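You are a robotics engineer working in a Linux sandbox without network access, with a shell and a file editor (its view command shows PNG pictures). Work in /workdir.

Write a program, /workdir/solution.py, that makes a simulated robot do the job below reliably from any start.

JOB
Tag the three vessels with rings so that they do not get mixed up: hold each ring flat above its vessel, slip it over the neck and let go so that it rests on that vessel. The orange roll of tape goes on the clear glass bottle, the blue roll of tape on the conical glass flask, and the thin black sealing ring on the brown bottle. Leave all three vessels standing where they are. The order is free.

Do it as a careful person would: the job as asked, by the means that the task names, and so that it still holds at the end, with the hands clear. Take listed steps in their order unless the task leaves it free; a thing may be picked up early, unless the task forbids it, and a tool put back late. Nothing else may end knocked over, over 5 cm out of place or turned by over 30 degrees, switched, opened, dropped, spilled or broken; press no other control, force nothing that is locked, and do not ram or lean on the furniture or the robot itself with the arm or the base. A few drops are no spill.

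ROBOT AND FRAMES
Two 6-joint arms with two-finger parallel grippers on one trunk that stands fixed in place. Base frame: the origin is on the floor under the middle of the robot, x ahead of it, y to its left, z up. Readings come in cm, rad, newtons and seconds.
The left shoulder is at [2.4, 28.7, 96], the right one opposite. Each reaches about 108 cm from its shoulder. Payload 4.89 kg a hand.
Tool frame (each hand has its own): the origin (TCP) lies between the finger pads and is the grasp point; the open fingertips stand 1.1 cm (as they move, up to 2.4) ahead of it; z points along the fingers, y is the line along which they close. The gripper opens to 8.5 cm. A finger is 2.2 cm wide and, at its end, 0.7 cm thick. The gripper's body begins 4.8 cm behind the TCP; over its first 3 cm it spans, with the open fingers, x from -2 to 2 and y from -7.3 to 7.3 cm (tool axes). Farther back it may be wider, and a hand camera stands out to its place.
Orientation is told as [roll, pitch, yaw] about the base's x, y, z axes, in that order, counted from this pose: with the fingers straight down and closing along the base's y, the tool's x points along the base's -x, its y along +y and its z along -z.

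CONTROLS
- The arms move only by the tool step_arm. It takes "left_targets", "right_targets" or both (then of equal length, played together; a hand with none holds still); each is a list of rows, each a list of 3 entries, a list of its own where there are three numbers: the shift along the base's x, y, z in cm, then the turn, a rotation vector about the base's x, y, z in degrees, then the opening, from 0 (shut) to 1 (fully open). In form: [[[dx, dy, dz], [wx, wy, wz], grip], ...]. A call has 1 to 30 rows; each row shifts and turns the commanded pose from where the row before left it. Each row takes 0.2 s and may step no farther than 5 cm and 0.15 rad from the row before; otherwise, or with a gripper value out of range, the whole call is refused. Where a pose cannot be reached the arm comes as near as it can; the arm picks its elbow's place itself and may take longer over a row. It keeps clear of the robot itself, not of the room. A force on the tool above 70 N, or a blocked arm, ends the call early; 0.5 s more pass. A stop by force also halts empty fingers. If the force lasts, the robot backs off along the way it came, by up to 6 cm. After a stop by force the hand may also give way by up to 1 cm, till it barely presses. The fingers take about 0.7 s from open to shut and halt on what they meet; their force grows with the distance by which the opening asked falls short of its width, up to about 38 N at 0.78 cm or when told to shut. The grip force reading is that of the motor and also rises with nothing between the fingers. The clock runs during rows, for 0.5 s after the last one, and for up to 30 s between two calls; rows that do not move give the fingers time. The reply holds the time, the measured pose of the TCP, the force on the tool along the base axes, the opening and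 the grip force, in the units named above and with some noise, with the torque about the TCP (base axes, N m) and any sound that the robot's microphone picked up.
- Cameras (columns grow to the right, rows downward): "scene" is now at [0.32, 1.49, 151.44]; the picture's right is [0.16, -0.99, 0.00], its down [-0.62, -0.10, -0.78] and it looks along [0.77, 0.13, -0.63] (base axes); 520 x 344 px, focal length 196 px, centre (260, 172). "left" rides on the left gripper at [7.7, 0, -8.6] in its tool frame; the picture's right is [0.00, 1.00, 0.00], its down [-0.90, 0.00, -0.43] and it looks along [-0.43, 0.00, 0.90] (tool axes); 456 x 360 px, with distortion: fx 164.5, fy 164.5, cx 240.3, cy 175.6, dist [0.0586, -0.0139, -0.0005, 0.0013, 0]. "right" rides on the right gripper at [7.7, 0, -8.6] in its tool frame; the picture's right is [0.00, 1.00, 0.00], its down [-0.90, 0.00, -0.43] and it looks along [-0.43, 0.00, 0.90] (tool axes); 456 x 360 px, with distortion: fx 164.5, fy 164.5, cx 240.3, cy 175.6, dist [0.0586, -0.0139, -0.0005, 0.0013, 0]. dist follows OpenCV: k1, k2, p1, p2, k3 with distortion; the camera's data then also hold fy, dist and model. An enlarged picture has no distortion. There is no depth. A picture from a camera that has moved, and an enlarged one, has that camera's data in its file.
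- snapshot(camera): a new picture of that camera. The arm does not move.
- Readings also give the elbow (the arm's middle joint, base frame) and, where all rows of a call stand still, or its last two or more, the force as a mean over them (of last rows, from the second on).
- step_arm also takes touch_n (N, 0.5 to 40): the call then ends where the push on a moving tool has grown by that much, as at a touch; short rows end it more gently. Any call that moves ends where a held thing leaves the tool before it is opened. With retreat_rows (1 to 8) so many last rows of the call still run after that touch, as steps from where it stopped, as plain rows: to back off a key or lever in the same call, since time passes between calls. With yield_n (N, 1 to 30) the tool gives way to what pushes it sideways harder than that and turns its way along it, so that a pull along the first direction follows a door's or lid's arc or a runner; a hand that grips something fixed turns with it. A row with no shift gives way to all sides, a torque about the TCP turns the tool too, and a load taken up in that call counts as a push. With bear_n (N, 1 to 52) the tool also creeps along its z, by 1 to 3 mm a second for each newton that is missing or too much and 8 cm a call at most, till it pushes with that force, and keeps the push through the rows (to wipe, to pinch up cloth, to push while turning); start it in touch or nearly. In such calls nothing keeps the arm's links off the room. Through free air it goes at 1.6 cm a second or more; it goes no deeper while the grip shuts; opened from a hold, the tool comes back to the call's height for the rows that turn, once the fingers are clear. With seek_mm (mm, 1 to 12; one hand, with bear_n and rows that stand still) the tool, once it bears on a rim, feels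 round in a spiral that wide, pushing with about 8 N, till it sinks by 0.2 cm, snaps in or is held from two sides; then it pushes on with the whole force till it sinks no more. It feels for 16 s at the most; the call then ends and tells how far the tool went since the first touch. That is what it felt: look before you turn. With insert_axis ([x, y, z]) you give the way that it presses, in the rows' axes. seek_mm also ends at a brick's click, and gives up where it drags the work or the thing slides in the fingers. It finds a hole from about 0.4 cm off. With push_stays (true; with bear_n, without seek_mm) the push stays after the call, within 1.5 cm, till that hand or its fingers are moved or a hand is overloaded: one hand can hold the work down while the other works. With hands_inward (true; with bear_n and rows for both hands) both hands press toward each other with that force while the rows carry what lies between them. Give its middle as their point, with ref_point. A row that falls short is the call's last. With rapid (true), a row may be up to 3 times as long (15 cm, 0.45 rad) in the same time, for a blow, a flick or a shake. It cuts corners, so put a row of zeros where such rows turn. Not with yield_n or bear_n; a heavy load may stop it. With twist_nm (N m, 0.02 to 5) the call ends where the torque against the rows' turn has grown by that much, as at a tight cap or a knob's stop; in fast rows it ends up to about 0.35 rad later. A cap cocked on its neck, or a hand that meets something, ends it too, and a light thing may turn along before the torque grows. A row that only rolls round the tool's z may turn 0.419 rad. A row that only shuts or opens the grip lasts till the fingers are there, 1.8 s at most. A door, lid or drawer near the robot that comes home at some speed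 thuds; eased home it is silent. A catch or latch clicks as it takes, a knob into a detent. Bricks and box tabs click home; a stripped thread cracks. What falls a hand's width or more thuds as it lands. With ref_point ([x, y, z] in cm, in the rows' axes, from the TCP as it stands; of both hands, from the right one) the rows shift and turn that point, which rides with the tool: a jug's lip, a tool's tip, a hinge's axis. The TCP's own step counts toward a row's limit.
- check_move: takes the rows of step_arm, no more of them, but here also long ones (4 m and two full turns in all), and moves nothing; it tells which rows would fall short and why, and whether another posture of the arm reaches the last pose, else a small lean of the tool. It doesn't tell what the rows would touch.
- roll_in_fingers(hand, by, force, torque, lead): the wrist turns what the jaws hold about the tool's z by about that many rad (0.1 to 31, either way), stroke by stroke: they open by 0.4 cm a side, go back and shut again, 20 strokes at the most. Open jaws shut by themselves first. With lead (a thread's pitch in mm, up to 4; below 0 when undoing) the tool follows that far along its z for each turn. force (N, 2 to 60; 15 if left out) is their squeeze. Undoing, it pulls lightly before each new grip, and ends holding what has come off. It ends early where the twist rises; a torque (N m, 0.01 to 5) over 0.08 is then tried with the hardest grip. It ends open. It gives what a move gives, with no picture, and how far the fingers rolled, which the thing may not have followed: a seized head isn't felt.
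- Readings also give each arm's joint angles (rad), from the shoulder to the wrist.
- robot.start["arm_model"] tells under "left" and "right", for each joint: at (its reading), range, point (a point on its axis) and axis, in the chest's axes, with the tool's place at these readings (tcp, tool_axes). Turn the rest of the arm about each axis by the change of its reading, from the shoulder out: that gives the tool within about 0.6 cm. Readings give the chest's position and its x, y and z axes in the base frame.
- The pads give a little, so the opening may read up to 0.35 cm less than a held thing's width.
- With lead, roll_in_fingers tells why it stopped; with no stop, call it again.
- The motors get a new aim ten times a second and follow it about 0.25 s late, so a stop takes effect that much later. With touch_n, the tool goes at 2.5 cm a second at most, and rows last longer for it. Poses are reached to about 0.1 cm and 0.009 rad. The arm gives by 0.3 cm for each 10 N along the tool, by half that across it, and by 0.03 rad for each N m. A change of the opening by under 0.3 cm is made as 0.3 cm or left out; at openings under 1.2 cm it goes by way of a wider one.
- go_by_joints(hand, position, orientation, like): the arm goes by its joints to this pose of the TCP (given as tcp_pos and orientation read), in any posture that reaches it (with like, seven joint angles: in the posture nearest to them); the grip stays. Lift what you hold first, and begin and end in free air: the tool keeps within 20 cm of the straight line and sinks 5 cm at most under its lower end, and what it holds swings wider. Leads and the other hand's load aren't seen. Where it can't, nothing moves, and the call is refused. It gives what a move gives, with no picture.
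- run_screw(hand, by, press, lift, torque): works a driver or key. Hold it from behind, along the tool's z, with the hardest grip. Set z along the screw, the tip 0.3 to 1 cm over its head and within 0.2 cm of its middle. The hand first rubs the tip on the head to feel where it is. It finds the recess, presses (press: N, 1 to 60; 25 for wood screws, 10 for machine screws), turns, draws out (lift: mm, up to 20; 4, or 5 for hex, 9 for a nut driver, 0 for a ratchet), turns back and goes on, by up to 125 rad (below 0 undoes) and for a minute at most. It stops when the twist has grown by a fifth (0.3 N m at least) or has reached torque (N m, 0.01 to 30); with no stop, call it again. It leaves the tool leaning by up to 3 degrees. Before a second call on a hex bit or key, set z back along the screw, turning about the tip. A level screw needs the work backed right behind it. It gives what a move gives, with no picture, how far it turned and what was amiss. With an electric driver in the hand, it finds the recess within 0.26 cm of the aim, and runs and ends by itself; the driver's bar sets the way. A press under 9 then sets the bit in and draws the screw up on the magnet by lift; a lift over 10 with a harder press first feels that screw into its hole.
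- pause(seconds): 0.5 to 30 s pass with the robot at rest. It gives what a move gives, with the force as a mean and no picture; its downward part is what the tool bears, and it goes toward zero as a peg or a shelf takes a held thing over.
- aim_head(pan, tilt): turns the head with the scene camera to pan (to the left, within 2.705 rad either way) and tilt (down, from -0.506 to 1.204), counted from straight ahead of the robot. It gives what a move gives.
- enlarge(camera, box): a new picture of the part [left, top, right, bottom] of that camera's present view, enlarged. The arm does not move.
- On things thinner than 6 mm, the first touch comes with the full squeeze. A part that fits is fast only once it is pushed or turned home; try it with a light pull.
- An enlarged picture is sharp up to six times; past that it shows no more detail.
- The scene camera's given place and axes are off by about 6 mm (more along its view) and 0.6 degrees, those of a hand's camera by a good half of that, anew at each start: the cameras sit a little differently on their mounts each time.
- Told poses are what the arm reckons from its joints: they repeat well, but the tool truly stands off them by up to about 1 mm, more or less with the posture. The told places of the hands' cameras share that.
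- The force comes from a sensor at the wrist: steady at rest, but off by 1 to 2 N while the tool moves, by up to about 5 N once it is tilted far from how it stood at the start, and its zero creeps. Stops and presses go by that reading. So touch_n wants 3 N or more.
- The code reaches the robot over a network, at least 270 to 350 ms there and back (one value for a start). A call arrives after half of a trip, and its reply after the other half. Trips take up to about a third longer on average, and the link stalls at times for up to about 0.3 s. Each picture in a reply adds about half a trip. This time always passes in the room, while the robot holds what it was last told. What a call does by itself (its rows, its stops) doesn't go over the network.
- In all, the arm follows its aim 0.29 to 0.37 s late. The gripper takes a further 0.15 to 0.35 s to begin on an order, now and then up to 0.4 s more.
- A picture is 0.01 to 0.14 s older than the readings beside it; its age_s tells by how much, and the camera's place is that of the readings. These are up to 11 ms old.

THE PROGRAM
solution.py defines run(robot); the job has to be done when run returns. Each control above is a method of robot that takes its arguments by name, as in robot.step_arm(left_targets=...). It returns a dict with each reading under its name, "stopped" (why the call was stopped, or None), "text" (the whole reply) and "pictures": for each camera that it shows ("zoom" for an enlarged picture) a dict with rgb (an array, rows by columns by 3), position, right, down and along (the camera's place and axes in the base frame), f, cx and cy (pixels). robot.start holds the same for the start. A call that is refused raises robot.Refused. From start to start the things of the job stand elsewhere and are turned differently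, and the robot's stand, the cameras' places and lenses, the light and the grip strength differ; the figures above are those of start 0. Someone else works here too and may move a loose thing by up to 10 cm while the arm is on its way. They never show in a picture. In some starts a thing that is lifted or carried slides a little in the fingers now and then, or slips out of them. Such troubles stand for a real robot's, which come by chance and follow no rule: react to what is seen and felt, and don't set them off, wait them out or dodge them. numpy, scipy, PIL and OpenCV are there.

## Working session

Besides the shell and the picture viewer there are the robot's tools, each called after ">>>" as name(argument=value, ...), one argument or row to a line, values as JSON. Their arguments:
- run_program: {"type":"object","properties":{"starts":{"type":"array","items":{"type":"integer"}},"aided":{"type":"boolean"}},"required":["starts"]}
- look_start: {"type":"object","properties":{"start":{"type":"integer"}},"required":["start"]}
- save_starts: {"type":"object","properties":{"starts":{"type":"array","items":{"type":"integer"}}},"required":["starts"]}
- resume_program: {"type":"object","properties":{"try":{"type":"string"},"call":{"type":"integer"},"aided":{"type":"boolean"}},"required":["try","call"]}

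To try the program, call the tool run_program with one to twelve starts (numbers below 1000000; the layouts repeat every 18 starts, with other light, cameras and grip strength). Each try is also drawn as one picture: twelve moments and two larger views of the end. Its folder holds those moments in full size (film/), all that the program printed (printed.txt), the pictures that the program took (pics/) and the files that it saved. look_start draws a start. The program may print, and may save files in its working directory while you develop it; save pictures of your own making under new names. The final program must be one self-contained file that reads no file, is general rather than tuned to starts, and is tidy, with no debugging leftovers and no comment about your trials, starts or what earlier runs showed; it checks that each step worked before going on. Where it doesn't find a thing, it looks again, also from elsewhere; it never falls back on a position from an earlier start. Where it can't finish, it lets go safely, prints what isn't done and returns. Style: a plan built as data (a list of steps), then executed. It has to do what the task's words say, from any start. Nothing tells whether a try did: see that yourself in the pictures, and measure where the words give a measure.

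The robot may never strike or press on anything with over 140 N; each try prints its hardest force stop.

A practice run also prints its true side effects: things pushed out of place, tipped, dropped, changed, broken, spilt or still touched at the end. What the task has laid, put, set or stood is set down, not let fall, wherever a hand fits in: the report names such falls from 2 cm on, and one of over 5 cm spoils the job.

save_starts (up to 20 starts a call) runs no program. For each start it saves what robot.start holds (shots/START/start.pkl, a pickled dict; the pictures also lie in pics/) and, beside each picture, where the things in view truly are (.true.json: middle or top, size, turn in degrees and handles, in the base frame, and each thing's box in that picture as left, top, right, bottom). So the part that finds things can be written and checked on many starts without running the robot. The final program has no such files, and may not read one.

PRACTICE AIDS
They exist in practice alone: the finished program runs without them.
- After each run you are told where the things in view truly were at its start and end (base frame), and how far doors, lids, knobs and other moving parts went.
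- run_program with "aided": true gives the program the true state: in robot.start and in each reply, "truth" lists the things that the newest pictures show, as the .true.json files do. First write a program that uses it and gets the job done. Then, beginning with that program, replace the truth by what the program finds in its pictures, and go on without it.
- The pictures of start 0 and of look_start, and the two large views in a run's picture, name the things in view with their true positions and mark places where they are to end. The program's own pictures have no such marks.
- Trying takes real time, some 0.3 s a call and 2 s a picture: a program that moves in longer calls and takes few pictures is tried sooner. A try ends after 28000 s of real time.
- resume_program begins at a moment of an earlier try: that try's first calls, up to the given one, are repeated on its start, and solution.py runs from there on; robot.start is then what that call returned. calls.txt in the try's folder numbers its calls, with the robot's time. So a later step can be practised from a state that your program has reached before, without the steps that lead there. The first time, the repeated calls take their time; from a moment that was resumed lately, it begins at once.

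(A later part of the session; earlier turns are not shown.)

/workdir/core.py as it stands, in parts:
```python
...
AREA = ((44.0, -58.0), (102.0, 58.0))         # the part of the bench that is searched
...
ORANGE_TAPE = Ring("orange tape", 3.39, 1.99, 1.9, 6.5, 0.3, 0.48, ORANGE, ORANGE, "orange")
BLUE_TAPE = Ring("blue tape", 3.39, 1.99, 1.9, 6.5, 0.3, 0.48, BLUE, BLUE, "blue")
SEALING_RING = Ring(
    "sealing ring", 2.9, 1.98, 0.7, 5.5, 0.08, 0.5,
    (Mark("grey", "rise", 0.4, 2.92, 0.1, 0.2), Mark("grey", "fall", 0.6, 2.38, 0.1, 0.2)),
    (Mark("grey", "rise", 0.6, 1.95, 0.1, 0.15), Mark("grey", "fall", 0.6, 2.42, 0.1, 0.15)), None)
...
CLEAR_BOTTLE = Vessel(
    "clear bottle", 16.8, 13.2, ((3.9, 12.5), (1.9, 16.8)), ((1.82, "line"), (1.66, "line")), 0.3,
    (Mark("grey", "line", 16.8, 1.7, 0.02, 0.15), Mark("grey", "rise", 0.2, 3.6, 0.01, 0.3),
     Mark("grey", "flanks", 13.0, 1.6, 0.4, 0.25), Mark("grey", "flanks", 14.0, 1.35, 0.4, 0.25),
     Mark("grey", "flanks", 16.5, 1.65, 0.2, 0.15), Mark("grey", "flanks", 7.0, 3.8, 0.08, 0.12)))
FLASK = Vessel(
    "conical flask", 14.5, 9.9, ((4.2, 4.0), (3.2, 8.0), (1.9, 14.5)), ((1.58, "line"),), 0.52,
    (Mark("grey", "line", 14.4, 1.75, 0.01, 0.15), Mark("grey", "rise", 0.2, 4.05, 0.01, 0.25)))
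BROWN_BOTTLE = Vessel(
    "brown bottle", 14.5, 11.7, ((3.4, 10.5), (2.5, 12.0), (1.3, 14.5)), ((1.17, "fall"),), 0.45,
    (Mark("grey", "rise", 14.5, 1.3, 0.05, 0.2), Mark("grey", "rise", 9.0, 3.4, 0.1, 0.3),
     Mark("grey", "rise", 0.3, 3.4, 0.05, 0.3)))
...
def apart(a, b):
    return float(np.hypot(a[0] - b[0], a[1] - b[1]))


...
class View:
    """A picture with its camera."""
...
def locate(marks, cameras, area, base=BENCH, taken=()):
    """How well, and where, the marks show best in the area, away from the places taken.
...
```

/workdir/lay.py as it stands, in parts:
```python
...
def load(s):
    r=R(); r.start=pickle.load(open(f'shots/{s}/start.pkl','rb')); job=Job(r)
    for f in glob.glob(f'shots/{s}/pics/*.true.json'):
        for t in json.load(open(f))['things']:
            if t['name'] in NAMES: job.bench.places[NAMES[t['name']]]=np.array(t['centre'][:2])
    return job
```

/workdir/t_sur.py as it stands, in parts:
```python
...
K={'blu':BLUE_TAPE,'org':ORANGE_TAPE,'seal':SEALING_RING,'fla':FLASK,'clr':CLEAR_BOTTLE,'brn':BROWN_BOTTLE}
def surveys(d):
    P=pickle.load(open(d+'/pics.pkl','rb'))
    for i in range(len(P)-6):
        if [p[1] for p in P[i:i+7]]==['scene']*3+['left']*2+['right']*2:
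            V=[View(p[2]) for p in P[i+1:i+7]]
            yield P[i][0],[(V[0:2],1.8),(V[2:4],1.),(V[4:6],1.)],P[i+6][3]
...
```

```bash
cd /workdir && grep -v "enlarge *$" runs/024_start44/log.txt | cut -c1-220 | head -90; grep -n "SETBACK\|found" runs/024_start44/log.txt | cut -c1-120 | tail -40
```

```text
 121.1 C0 start | org 58.8 -1.5 90.9 100 0; clr 75.8 -31.4 98.4 -169 0; blu 71.9 -11.3 105.1 156 11; fla 71.8 -11.2 97.2 168 0; seal 61.7 -15.3 90.3 -168 0; brn 61.4 12.4 97.2 -106 0  
 122.5 C1 aim_head   
 122.5 C2 snapshot   
 122.5 N found brown bottle [60.99 12.55] 0.66
 122.5 N found conical flask [71.60 -10.64] 0.66
 122.5 N found clear bottle [75.86 -30.79] 0.52
 122.5 N found blue tape [71.04 -11.18] 0.53 14.30 (0.29 0.31 0.53)
 122.5 N patch blue tape [89.95 -13.70] 0.33
 122.5 N found orange tape [58.43 -1.08] 0.82 0.00 (0.82 0.04 0.02)
 122.5 N found sealing ring [61.53 -14.84] 0.77 0.00 (0.77 0.18 0.18)
 122.5 N way 2.27 right (35.00 40.00) (45.00 40.00)
 135.5 C9 step_arm r15 [70.8, -11.35, 114.79] [0.001, 0.697, -2.409] F[0.0, 1.6, 0.7] g8.53   
 135.5 N near blue tape [71.74 -11.23] 0.93 [0.70 -0.05]
 138.1 C11 step_arm r2 [71.52, -11.48, 112.71] [0.002, 0.698, -2.41] F[0.3, 1.8, 1.2] g8.53   
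 138.1 N shift [0.40 0.40 0.10]
 138.1 N near blue tape [72.39 -11.18] 0.93 [0.65 0.05]
 141.8 C14 step_arm r2 [72.17, -11.37, 109.26] [0.002, 0.698, -2.409] F[0.2, 1.4, 1.1] g8.53   
 141.8 N near blue tape [72.34 -11.23] 0.92 [-0.05 -0.05]
 145.4 C16 step_arm r10 [72.16, -11.46, 106.72] [0.002, 0.698, -2.41] F[0.5, 1.1, 1.2] g8.53   
 145.4 N near blue tape [72.39 -11.18] 0.90 [0.05 0.05]
 147.9 C18 step_arm r2 [72.14, -11.46, 106.77] [0.003, 0.7, -2.409] F[-0.2, 1.9, 2.8] g6.51 | blu 72.1 -11.4 105.1 156 11; fla 71.9 -11.3 97.3 167 0  
 149.5 C19 step_arm r3 [72.17, -11.45, 111.42] [0.002, 0.698, -2.41] F[0.3, 1.1, -1.2] g6.51 | blu 72.1 -11.4 109.7 156 11; fla 71.9 -11.3 101.9 167 0  
 150.9 C20 step_arm r2 [71.41, -10.84, 111.93] [-0.002, 0.702, -2.267] F[0.2, 1.1, -0.8] g6.51 | blu 71.3 -10.8 110.3 164 11; fla 71.2 -10.6 102.4 175 0  
 152.1 C21 step_arm r1 [71.42, -10.86, 111.89] [0.0, 0.7, -2.264] F[0.3, 1.5, -0.7] g6.51 | blu 71.4 -10.8 110.2 164 11; fla 71.2 -10.7 102.4 176 0  
 152.1 N face 0.62 0.97
 152.1 N under 0.53 2.01
 152.1 N gauge [-1.62 -0.22 2.23] [7.16 -7.31]
 152.1 N mouth 0.25 1.02
 152.1 N top None None
 154.3 C23 step_arm r3 [71.34, -10.53, 109.24] [0.229, 0.672, -2.117] F[0.2, 1.3, 0.6] g6.51 | blu 71.5 -10.7 107.6 164 1; fla 79.2 -20.9 93.2 -136 98  
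 154.3 C24 enlarge | blu 71.4 -10.7 107.7 164 1; fla 79.2 -20.9 93 -135 99  
 154.3 N face 0.70 1.00
 154.3 N under 0.78 1.99
 154.3 N gauge [-1.58 -0.17 2.17] [0.12 -0.54]
 154.3 N mouth 0.08 0.94
 154.3 N top None None
 156.2 C25 step_arm r2 [71.23, -10.55, 108.0] [0.243, 0.667, -2.109] F[0.3, 1.7, 0.6] g6.51 | blu 71.4 -10.7 106.4 164 0  
 156.2 N face 0.69 1.00
 156.2 N under 0.79 1.99
 156.2 N gauge [-1.57 -0.16 2.16] [-0.41 -0.05]
 156.2 N mouth 0.08 1.00
 156.2 N top None None
 156.2 N SETBACK blue tape the vessel's top does not show through it
 158.2 C27 pause   
 158.2 N put down [58.43 -28.79 90.00] (45.00 40.00)
 160.0 C28 step_arm r4 [71.26, -10.53, 111.68] [0.243, 0.667, -2.109] F[0.3, 1.2, 0.4] g6.51 | blu 71.4 -10.7 110 164 0  
 162.6 C29 step_arm r8 [58.32, -28.96, 111.71] [-0.002, 0.698, -2.597] F[0.6, 1.7, 0.7] g6.51 | blu 58.3 -28.9 110 145 11  
 170.6 C30 step_arm r4 [58.34, -28.98, 94.2] [-0.002, 0.696, -2.597] F[0.5, 1.4, 0.5] g6.51 | blu 58.3 -28.9 92.5 145 11  
 173.2 C31 step_arm r13 [58.38, -28.99, 93.19] [0.0, 0.696, -2.595] F[0.7, 1.6, 1.6] g6.51 | blu 58.3 -28.9 91.5 145 11 STOP stopped in row 8 (right hand): the force on the tool changed by as much as was asked; the comma
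 175.0 C32 step_arm r2 [58.38, -28.99, 93.19] [-0.002, 0.696, -2.595] F[0.3, 1.7, 1.1] g8.49 | blu 58.2 -29.1 90.9 145 0  
 178.6 C33 step_arm r13 [58.36, -28.99, 112.67] [0.0, 0.696, -2.595] F[0.2, 1.5, 0.5] g8.49   
 181.8 C34 step_arm r11 [44.87, -43.48, 142.65] [-0.003, 0.805, -2.15] F[-0.1, 1.4, 0.8] g8.49   
 183.1 C35 aim_head   
 183.1 C36 snapshot   
 183.1 N found brown bottle [61.26 12.64] 0.68
 183.1 N found conical flask [58.17 -0.89] 0.61
 183.1 N found clear bottle [76.01 -30.73] 0.55
 183.1 N found blue tape [58.31 -28.65] 0.70 0.00 (0.70 0.08 0.07)
 183.1 N found orange tape [57.45 -29.04] 0.25 0.00 (0.25 0.03 0.02)
 183.1 N patch orange tape [56.07 -3.84] 0.42
 183.1 N found sealing ring [61.79 -14.77] 0.77 0.00 (0.77 0.19 0.17)
 194.1 C43 step_arm l8 [51.91, 24.12, 136.39] [-0.002, 0.627, 2.286] F[-1.8, 1.4, -2.6] g8.53   
 196.7 C44 step_arm r8 [52.07, -24.19, 136.66] [0.005, 0.628, -2.288] F[0.0, 1.2, 0.9] g8.49   
 198.0 C45 aim_head   
 198.0 C46 snapshot   
 198.0 N found orange tape [57.35 -29.21] 0.23 0.00 (0.23 0.03 0.02)
 198.0 N patch orange tape [60.06 -3.70] 0.42
 205.2 C53 step_arm l9 [65.89, 46.36, 138.47] [-0.01, 0.73, 1.717] F[-1.0, 0.4, -3.6] g8.53   
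 208.1 C54 step_arm r9 [66.13, -46.3, 138.72] [0.007, 0.737, -1.716] F[-0.6, 1.6, 0.2] g8.49   
 209.4 C55 aim_head   
 209.4 C56 snapshot   
 209.4 N found orange tape [57.77 -28.73] 0.27 0.00 (0.27 0.05 0.02)
 209.4 N patch orange tape [59.84 -4.63] 0.45
 216.2 C63 step_arm l7 [44.72, 43.47, 142.33] [0.0, 0.803, 2.152] F[-1.3, 0.3, -4.2] g8.53   
 218.6 C64 step_arm r7 [44.86, -43.57, 142.6] [0.002, 0.808, -2.147] F[0.2, 1.3, 0.7] g8.49   
 218.6 N way 2.63 right (45.00 40.00) (85.00 40.00)
 222.3 C65 step_arm r13 [61.48, -15.16, 111.36] [-0.003, 0.698, -2.323] F[0.3, 0.9, 0.4] g8.49   
 222.3 N near sealing ring [62.04 -15.12] 0.93 [0.25 -0.35]
 229.2 C67 step_arm r4 [61.7, -15.49, 98.34] [-0.003, 0.7, -2.323] F[-0.6, 1.5, 0.6] g8.49   
 229.2 N near sealing ring [62.09 -15.22] 0.91 [0.05 -0.10]
 232.8 C69 step_arm r3 [61.77, -15.62, 93.6] [-0.003, 0.7, -2.323] F[0.1, 1.4, 0.6] g8.49   
 232.8 N near sealing ring [62.04 -15.12] 0.91 [-0.05 0.10]
 235.5 C71 step_arm r6 [61.78, -15.51, 92.34] [-0.003, 0.7, -2.323] F[-0.5, 1.3, 0.8] g8.49   
 235.5 N near sealing ring [62.09 -15.22] 0.89 [0.05 -0.10]
 238.0 C73 step_arm r2 [61.78, -15.49, 92.39] [-0.005, 0.7, -2.325] F[-0.2, 2.1, 3.1] g5.27 | seal 61.4 -15.9 90.4 177 0  
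 241.0 C74 step_arm r10 [61.75, -15.49, 111.37] [-0.003, 0.7, -2.323] F[0.1, 1.4, 0.2] g5.15 | seal 61.3 -16 109.3 173 0  
 243.6 C75 step_arm r8 [61.37, 12.16, 111.81] [-0.003, 0.703, -1.276] F[0.1, 0.8, -0.5] g5.15 | seal 61.6 11.6 109.7 -127 0  
 244.8 C76 step_arm r1 [61.37, 12.13, 111.81] [-0.004, 0.703, -1.277] F[-0.1, 0.9, -0.2] g5.15   
 244.8 N face 0.62 1.00
 244.8 N gauge [-2.07 0.12 1.67] [0.00 0.00]
339: 487.2 N found orange tape [56.52 -26.69] 0.25 0.00 (0.25 0.04 0.02)
341: 487.2 N found sealing ring [61.43 12.96] 0.63 11.70 (0.34 0.63 0.30)
352: 502.8 N found orange tape [57.28 -26.76] 0.23 0.00 (0.23 0.04 0.02)
364: 514.0 N found orange tape [56.90 -26.29] 0.25 0.00 (0.25 0.04 0.03)
405: 553.3 N SETBACK blue tape the vessel's top does not show through it
423: 580.7 N found brown bottle [61.12 12.78] 0.59
424: 580.7 N found conical flask [58.98 -0.76] 0.54
425: 580.7 N found clear bottle [75.94 -30.81] 0.54
426: 580.7 N found blue tape [58.03 -17.48] 0.74 0.00 (0.74 0.08 0.10)
427: 580.7 N found orange tape [56.91 -18.43] 0.26 0.00 (0.26 0.04 0.02)
429: 580.7 N found sealing ring [61.50 12.88] 0.63 11.70 (0.38 0.63 0.34)
440: 596.1 N found orange tape [56.66 -15.59] 0.21 0.00 (0.21 0.04 0.02)
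452: 607.5 N found orange tape [58.87 -18.70] 0.25 0.00 (0.25 0.05 0.02)
493: 646.7 N SETBACK blue tape the vessel's top does not show through it
511: 674.3 N found brown bottle [61.17 12.79] 0.60
512: 674.3 N found conical flask [59.07 -0.83] 0.54
513: 674.3 N found clear bottle [75.92 -30.80] 0.54
514: 674.3 N found blue tape [57.70 -15.63] 0.73 0.00 (0.73 0.08 0.10)
515: 674.3 N found orange tape [56.82 -16.78] 0.27 0.00 (0.27 0.04 0.02)
517: 674.3 N found sealing ring [61.45 12.87] 0.63 11.70 (0.37 0.63 0.34)
528: 689.8 N found orange tape [56.15 -13.87] 0.22 0.00 (0.22 0.04 0.02)
540: 701.4 N found orange tape [56.82 -15.94] 0.25 0.00 (0.25 0.05 0.03)
559: 732.0 N SETBACK blue tape it is not in the fingers
572: 742.7 N found brown bottle [61.07 12.77] 0.60
573: 742.7 N found conical flask [58.98 -0.65] 0.53
574: 742.7 N found clear bottle [75.98 -30.81] 0.56
575: 742.7 N found blue tape [57.41 -15.65] 0.72 0.00 (0.72 0.08 0.10)
576: 742.7 N found orange tape [56.43 -16.71] 0.26 0.00 (0.26 0.04 0.02)
578: 742.7 N found sealing ring [61.49 13.00] 0.62 11.70 (0.36 0.62 0.34)
589: 758.7 N found orange tape [55.86 -13.91] 0.22 0.00 (0.22 0.04 0.03)
601: 770.2 N found orange tape [56.45 -15.92] 0.25 0.00 (0.25 0.05 0.02)
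642: 809.6 N SETBACK blue tape the vessel's top does not show through it
660: 837.1 N found brown bottle [61.13 12.66] 0.59
661: 837.1 N found conical flask [58.96 -0.75] 0.54
662: 837.1 N found clear bottle [75.94 -30.81] 0.53
663: 837.1 N found blue tape [57.10 -15.64] 0.72 0.00 (0.72 0.08 0.09)
664: 837.1 N found orange tape [56.21 -16.65] 0.26 0.00 (0.26 0.04 0.02)
666: 837.1 N found sealing ring [61.51 12.89] 0.64 11.70 (0.35 0.64 0.33)
677: 852.6 N found orange tape [55.65 -13.49] 0.22 0.00 (0.22 0.04 0.02)
689: 863.9 N found orange tape [57.89 -16.79] 0.25 0.00 (0.25 0.04 0.02)
```

View /workdir/runs/024_start44/film.png

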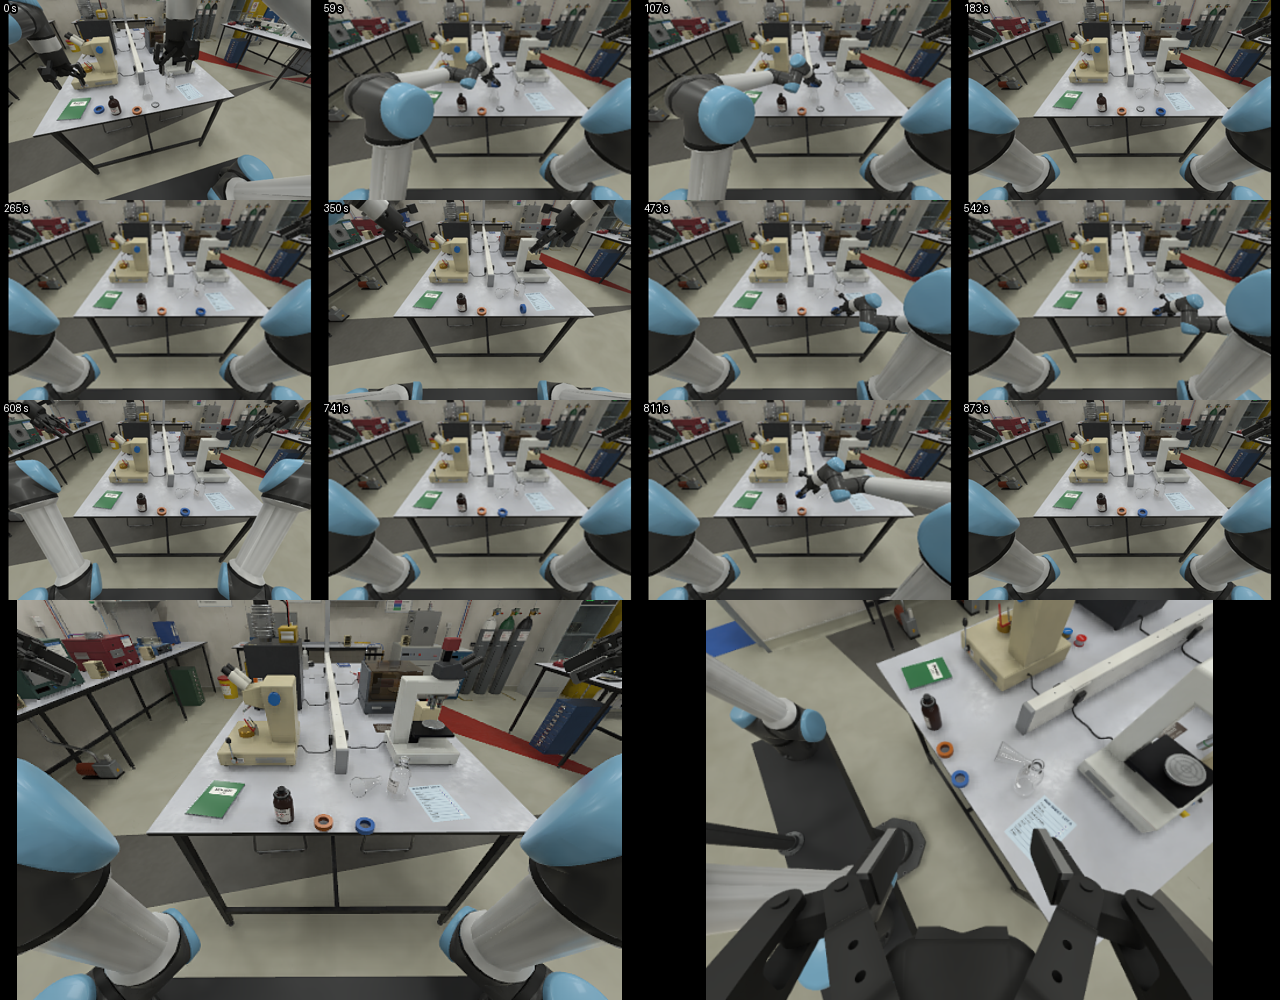

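```bash
cd /workdir && cat t_sur.py; cat > t_mar.py <<'E'
import pickle,sys,numpy as np
from core import *
NM={'org':ORANGE_TAPE,'blu':BLUE_TAPE,'seal':SEALING_RING,'clr':CLEAR_BOTTLE,'fla':FLASK,'brn':BROWN_BOTTLE}
for d in sys.argv[1:]:
    P=pickle.load(open(d+'/pics.pkl','rb'))
    idx=[i for i,p in enumerate(P) if p[1]=='scene' and P[i-1][1]!='scene']
    for i in idx:
        S=P[i+1:i+7]
        if len(S)<6: continue
        cams=[([View(p[2]) for p in S[:2]],1.8),([View(p[2]) for p in S[2:4]],1.0),([View(p[2]) for p in S[4:6]],1.0)]
        T=S[-1][3]; out=[]
        ves=[np.array(T[k][:2]) for k in ('brn','fla','clr') if k in T]
        if len(ves)<3: continue
        for j,k in enumerate(('brn','fla','clr')):
            t=ves[j]; s,p=locate(NM[k].marks,cams,(t-2,t+2))
            f,q=locate(NM[k].marks,cams,AREA,taken=ves[:j+1])
            near=min(T,key=lambda n:apart(T[n],q))
            out.append('%s %.2f/%.2f %s'%(k,s,f,near if apart(T[near],q)<5 else '(%d,%d)'%tuple(q)))
        print(d[5:],'%3.0f'%S[0][0],' | '.join(out),flush=True)
E
(python3 t_mar.py runs/023_start4[23567] > /tmp/a.txt & python3 t_mar.py runs/023_start4[89] runs/023_start5* > /tmp/b.txt; wait); cat /tmp/a.txt /tmp/b.txt
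```

```text
# replay the surveys saved in runs against the present finder
import pickle,sys,numpy as np,core
from core import *
K={'blu':BLUE_TAPE,'org':ORANGE_TAPE,'seal':SEALING_RING,'fla':FLASK,'clr':CLEAR_BOTTLE,'brn':BROWN_BOTTLE}
def surveys(d):
    P=pickle.load(open(d+'/pics.pkl','rb'))
    for i in range(len(P)-6):
        if [p[1] for p in P[i:i+7]]==['scene']*3+['left']*2+['right']*2:
            V=[View(p[2]) for p in P[i+1:i+7]]
            yield P[i][0],[(V[0:2],1.8),(V[2:4],1.),(V[4:6],1.)],P[i+6][3]
if __name__=='__main__':
  d=sys.argv[1]; t0,t1=map(float,sys.argv[2:4])
  for t,cams,T in surveys(d):
    if not t0<=t<=t1: continue
    N=[]; core.note=lambda *w:N.append(w); b=Bench(None,None)
    for v in (BROWN_BOTTLE,FLASK,CLEAR_BOTTLE): b.find_vessel(v,cams)
    for r,v in PAIRS: b.find_ring(r,v,cams)
    print(t,'tagged',[r.name[:3] for r in b.tagged],'standing',[r.name[:3] for r in b.standing],' '.join('%s %.1f'%(k,apart(b.places[v],T[k])) if v in b.places else k+' MISSING' for k,v in K.items()))
    print('    ',' | '.join('%s %s %s'%(n[0][0],n[1][:3],np.round(n[5],2) if len(n)>5 else round(n[3],2)) for n in N))
    for r in (BLUE_TAPE,ORANGE_TAPE):
        print('      patch',r.name,[np.round(x,2) for x in locate([Mark(r.colour,"patch",r.radius,0,0,1.3)],cams,AREA,taken=b.taken())],end='')
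    print()
023_start42  13 brn 0.65/0.39 (94,39) | fla 0.64/0.52 blu | clr 0.40/0.20 (71,44)
023_start42 149 brn 0.65/0.42 blu | fla 0.64/0.50 org | clr 0.40/0.20 (60,-34)
023_start42 224 brn 0.65/0.42 blu | fla 0.64/0.50 org | clr 0.35/0.20 (60,-34)
023_start42 282 brn 0.61/0.42 blu | fla 0.66/0.50 org | clr 0.36/0.19 (71,44)
023_start43  13 brn 0.59/0.39 (94,34) | fla 0.78/0.53 blu | clr 0.46/0.23 clr
023_start43  91 brn 0.60/0.40 blu | fla 0.71/0.52 org | clr 0.53/0.23 clr
023_start43 178 brn 0.60/0.40 blu | fla 0.70/0.48 org | clr 0.37/0.22 (60,-31)
023_start43 236 brn 0.55/0.40 blu | fla 0.72/0.48 org | clr 0.38/0.21 clr
023_start45  12 brn 0.63/0.40 (94,34) | fla 0.75/0.56 blu | clr 0.53/0.26 (71,-43)
023_start45 138 brn 0.64/0.39 (94,34) | fla 0.67/0.50 org | clr 0.54/0.26 (71,-43)
023_start45 216 brn 0.64/0.39 (94,33) | fla 0.67/0.53 org | clr 0.47/0.26 (72,-44)
023_start45 295 brn 0.56/0.39 (94,33) | fla 0.65/0.53 org | clr 0.49/0.26 (72,-44)
023_start46  12 brn 0.64/0.37 (93,44) | fla 0.79/0.51 clr | clr 0.60/0.24 fla
023_start46  47 brn 0.64/0.38 (93,44) | fla 0.78/0.51 clr | clr 0.60/0.24 fla
023_start46 112 brn 0.65/0.37 (93,44) | fla 0.79/0.51 clr | clr 0.59/0.24 fla
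023_start46 168 brn 0.58/0.37 (93,44) | fla 0.80/0.52 clr | clr 0.59/0.19 (73,-32)
023_start46 264 brn 0.58/0.37 (93,44) | fla 0.75/0.51 clr | clr 0.60/0.21 (72,-32)
023_start46 338 brn 0.59/0.37 org | fla 0.75/0.59 org | clr 0.48/0.20 (73,-32)
023_start47  13 brn 0.64/0.39 (99,39) | fla 0.74/0.52 blu | clr 0.49/0.25 (54,0)
023_start47  73 brn 0.63/0.39 (99,39) | fla 0.75/0.53 blu | clr 0.50/0.26 (54,-1)
023_start47 147 brn 0.64/0.39 (99,39) | fla 0.74/0.54 org | clr 0.38/0.24 (64,-36)
023_start47 185 brn 0.64/0.39 (99,39) | fla 0.75/0.54 org | clr 0.38/0.22 (64,-39)
023_start47 245 brn 0.64/0.39 (99,39) | fla 0.76/0.54 org | clr 0.38/0.23 (64,-39)
023_start47 302 brn 0.59/0.40 (99,39) | fla 0.76/0.54 org | clr 0.36/0.19 (54,-6)
023_start47 392 brn 0.59/0.39 (100,39) | fla 0.69/0.53 org | clr 0.37/0.20 (54,0)
023_start48  13 brn 0.58/0.40 blu | fla 0.76/0.56 blu | clr 0.45/0.25 (54,-6)
023_start48 114 brn 0.58/0.40 blu | fla 0.73/0.45 seal | clr 0.45/0.25 (54,-6)
023_start48 187 brn 0.59/0.40 blu | fla 0.73/0.49 clr | clr 0.38/0.26 (54,-6)
023_start48 264 brn 0.57/0.40 blu | fla 0.72/0.50 clr | clr 0.39/0.21 brn
023_start49  12 brn 0.66/0.40 (94,34) | fla 0.80/0.54 blu | clr 0.45/0.23 (68,43)
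023_start49 124 brn 0.66/0.39 (94,34) | fla 0.75/0.52 org | clr 0.46/0.21 seal
023_start49 194 brn 0.66/0.39 (94,34) | fla 0.76/0.43 clr | clr 0.34/0.21 (68,43)
023_start49 251 brn 0.63/0.39 (94,34) | fla 0.76/0.43 clr | clr 0.35/0.21 (68,43)
023_start50  14 brn 0.66/0.40 (95,34) | fla 0.76/0.54 org | clr 0.59/0.27 (60,-40)
023_start50 115 brn 0.66/0.40 (94,34) | fla 0.70/0.54 org | clr 0.58/0.26 (60,-40)
023_start50 186 brn 0.67/0.39 (95,34) | fla 0.69/0.50 clr | clr 0.49/0.27 (60,-40)
023_start50 243 brn 0.60/0.39 (95,34) | fla 0.70/0.50 clr | clr 0.48/0.22 (58,-4)
023_start52  13 brn 0.60/0.39 (93,38) | fla 0.78/0.52 blu | clr 0.52/0.26 org
023_start52 117 brn 0.61/0.39 (93,38) | fla 0.74/0.50 clr | clr 0.51/0.22 org
023_start52 192 brn 0.61/0.39 org | fla 0.74/0.56 org | clr 0.40/0.21 seal
023_start52 272 brn 0.57/0.39 (94,38) | fla 0.76/0.56 org | clr 0.40/0.19 (93,15)
023_start53  12 brn 0.65/0.39 (94,44) | fla 0.77/0.54 org | clr 0.61/0.22 org
023_start53  90 brn 0.65/0.39 (94,44) | fla 0.73/0.55 org | clr 0.60/0.21 (72,47)
023_start53 151 brn 0.65/0.41 seal | fla 0.73/0.53 org | clr 0.60/0.24 seal
023_start53 193 brn 0.65/0.40 (94,44) | fla 0.72/0.52 org | clr 0.60/0.21 (72,47)
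023_start53 208 brn 0.64/0.39 org | fla 0.62/0.53 org | clr 0.56/0.19 (91,-5)
023_start53 220 brn 0.65/0.37 blu | fla 0.67/0.55 clr | clr 0.60/0.18 (91,-5)
023_start53 315 brn 0.66/0.39 (94,44) | fla 0.68/0.55 org | clr 0.47/0.21 (71,46)
023_start53 332 brn 0.64/0.41 clr | fla 0.63/0.53 org | clr 0.43/0.20 (67,-37)
023_start53 344 brn 0.64/0.37 blu | fla 0.66/0.56 clr | clr 0.48/0.21 (69,-40)
```

```bash
cd /workdir && cat > t_mar2.py <<'E'
import pickle,sys,numpy as np
from t_sur import *
for d in sys.argv[1:]:
    for t,cams,T in surveys(d):
        if not all(k in T for k in K): continue
        sc=lambda m,k:locate(m,cams,(np.array(T[k][:2])-2.5,np.array(T[k][:2])+2.5))[0]
        loose=[]
        for k in ('blu','org'):
            s,p=locate(K[k].marks,cams,AREA); loose.append('%s %s %.2f'%(k,'LOOSE' if T[k][2]<91.5 else 'worn ',s))
        print(d[9:],'%3.0f'%t,'fla@fla %.2f fla@clr %.2f clr@clr %.2f clr@fla %.2f'%(sc(FLASK.marks,'fla'),sc(FLASK.marks,'clr'),sc(CLEAR_BOTTLE.marks,'clr'),sc(CLEAR_BOTTLE.marks,'fla')),*loose,flush=True)
E
(python3 t_mar2.py runs/023_start4[2367] > /tmp/a.txt & python3 t_mar2.py runs/023_start4[89] runs/023_start53 > /tmp/b.txt; wait); cat /tmp/a.txt /tmp/b.txt
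```

```text
start42  13 fla@fla 0.65 fla@clr 0.43 clr@clr 0.41 clr@fla 0.20 blu LOOSE 0.72 org LOOSE 0.73
start42 149 fla@fla 0.64 fla@clr 0.44 clr@clr 0.40 clr@fla 0.19 blu worn  0.33 org LOOSE 0.61
start42 224 fla@fla 0.64 fla@clr 0.50 clr@clr 0.35 clr@fla 0.21 blu worn  0.21 org worn  0.19
start42 282 fla@fla 0.66 fla@clr 0.50 clr@clr 0.36 clr@fla 0.16 blu worn  0.21 org worn  0.19
start43  13 fla@fla 0.78 fla@clr 0.41 clr@clr 0.45 clr@fla 0.24 blu LOOSE 0.65 org LOOSE 0.71
start43  91 fla@fla 0.71 fla@clr 0.42 clr@clr 0.53 clr@fla 0.19 blu worn  0.29 org LOOSE 0.71
start43 178 fla@fla 0.70 fla@clr 0.47 clr@clr 0.37 clr@fla 0.18 blu worn  0.25 org worn  0.19
start43 236 fla@fla 0.72 fla@clr 0.47 clr@clr 0.38 clr@fla 0.20 blu worn  0.25 org worn  0.19
start46  12 fla@fla 0.78 fla@clr 0.53 clr@clr 0.61 clr@fla 0.28 blu LOOSE 0.57 org LOOSE 0.79
start46  47 fla@fla 0.78 fla@clr 0.52 clr@clr 0.60 clr@fla 0.27 blu LOOSE 0.52 org LOOSE 0.79
start46 112 fla@fla 0.79 fla@clr 0.52 clr@clr 0.60 clr@fla 0.27 blu LOOSE 0.51 org LOOSE 0.65
start46 168 fla@fla 0.80 fla@clr 0.52 clr@clr 0.60 clr@fla 0.26 blu LOOSE 0.51 org LOOSE 0.65
start46 264 fla@fla 0.75 fla@clr 0.52 clr@clr 0.60 clr@fla 0.19 blu LOOSE 0.30 org LOOSE 0.66
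start46 338 fla@fla 0.75 fla@clr 0.60 clr@clr 0.49 clr@fla 0.20 blu worn  0.22 org worn  0.22
start47  13 fla@fla 0.75 fla@clr 0.51 clr@clr 0.50 clr@fla 0.26 blu LOOSE 0.70 org LOOSE 0.71
start47  73 fla@fla 0.76 fla@clr 0.52 clr@clr 0.51 clr@fla 0.25 blu LOOSE 0.70 org LOOSE 0.70
start47 147 fla@fla 0.75 fla@clr 0.53 clr@clr 0.38 clr@fla 0.26 blu LOOSE 0.70 org worn  0.25
start47 185 fla@fla 0.75 fla@clr 0.53 clr@clr 0.39 clr@fla 0.26 blu LOOSE 0.70 org worn  0.24
start47 245 fla@fla 0.76 fla@clr 0.53 clr@clr 0.37 clr@fla 0.26 blu LOOSE 0.70 org worn  0.25
start47 302 fla@fla 0.76 fla@clr 0.54 clr@clr 0.36 clr@fla 0.26 blu LOOSE 0.70 org worn  0.25
start47 392 fla@fla 0.69 fla@clr 0.53 clr@clr 0.37 clr@fla 0.20 blu worn  0.22 org worn  0.18
start48  13 fla@fla 0.75 fla@clr 0.40 clr@clr 0.44 clr@fla 0.19 blu LOOSE 0.63 org LOOSE 0.80
start48 114 fla@fla 0.73 fla@clr 0.41 clr@clr 0.44 clr@fla 0.18 blu worn  0.27 org LOOSE 0.80
start48 187 fla@fla 0.73 fla@clr 0.49 clr@clr 0.38 clr@fla 0.18 blu worn  0.22 org worn  0.23
start48 264 fla@fla 0.72 fla@clr 0.50 clr@clr 0.40 clr@fla 0.17 blu worn  0.22 org worn  0.20
start49  12 fla@fla 0.80 fla@clr 0.43 clr@clr 0.44 clr@fla 0.24 blu LOOSE 0.67 org LOOSE 0.81
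start49 124 fla@fla 0.75 fla@clr 0.40 clr@clr 0.44 clr@fla 0.15 blu worn  0.28 org LOOSE 0.80
start49 194 fla@fla 0.77 fla@clr 0.43 clr@clr 0.35 clr@fla 0.16 blu worn  0.25 org worn  0.23
start49 251 fla@fla 0.76 fla@clr 0.43 clr@clr 0.35 clr@fla 0.16 blu worn  0.29 org worn  0.23
start53  12 fla@fla 0.77 fla@clr 0.47 clr@clr 0.61 clr@fla 0.21 blu LOOSE 0.72 org LOOSE 0.81
start53  90 fla@fla 0.73 fla@clr 0.47 clr@clr 0.59 clr@fla 0.17 blu worn  0.27 org LOOSE 0.82
start53 151 fla@fla 0.73 fla@clr 0.48 clr@clr 0.59 clr@fla 0.17 blu worn  0.29 org LOOSE 0.83
start53 193 fla@fla 0.73 fla@clr 0.47 clr@clr 0.60 clr@fla 0.17 blu worn  0.28 org LOOSE 0.83
start53 208 fla@fla 0.61 fla@clr 0.49 clr@clr 0.55 clr@fla 0.14 blu worn  0.23 org LOOSE 0.85
start53 220 fla@fla 0.67 fla@clr 0.54 clr@clr 0.60 clr@fla 0.15 blu worn  0.27 org LOOSE 0.77
start53 315 fla@fla 0.68 fla@clr 0.55 clr@clr 0.47 clr@fla 0.16 blu worn  0.24 org worn  0.20
start53 332 fla@fla 0.63 fla@clr 0.54 clr@clr 0.44 clr@fla 0.15 blu worn  0.23 org worn  0.21
start53 344 fla@fla 0.66 fla@clr 0.56 clr@clr 0.49 clr@fla 0.15 blu worn  0.22 org worn  0.20
```

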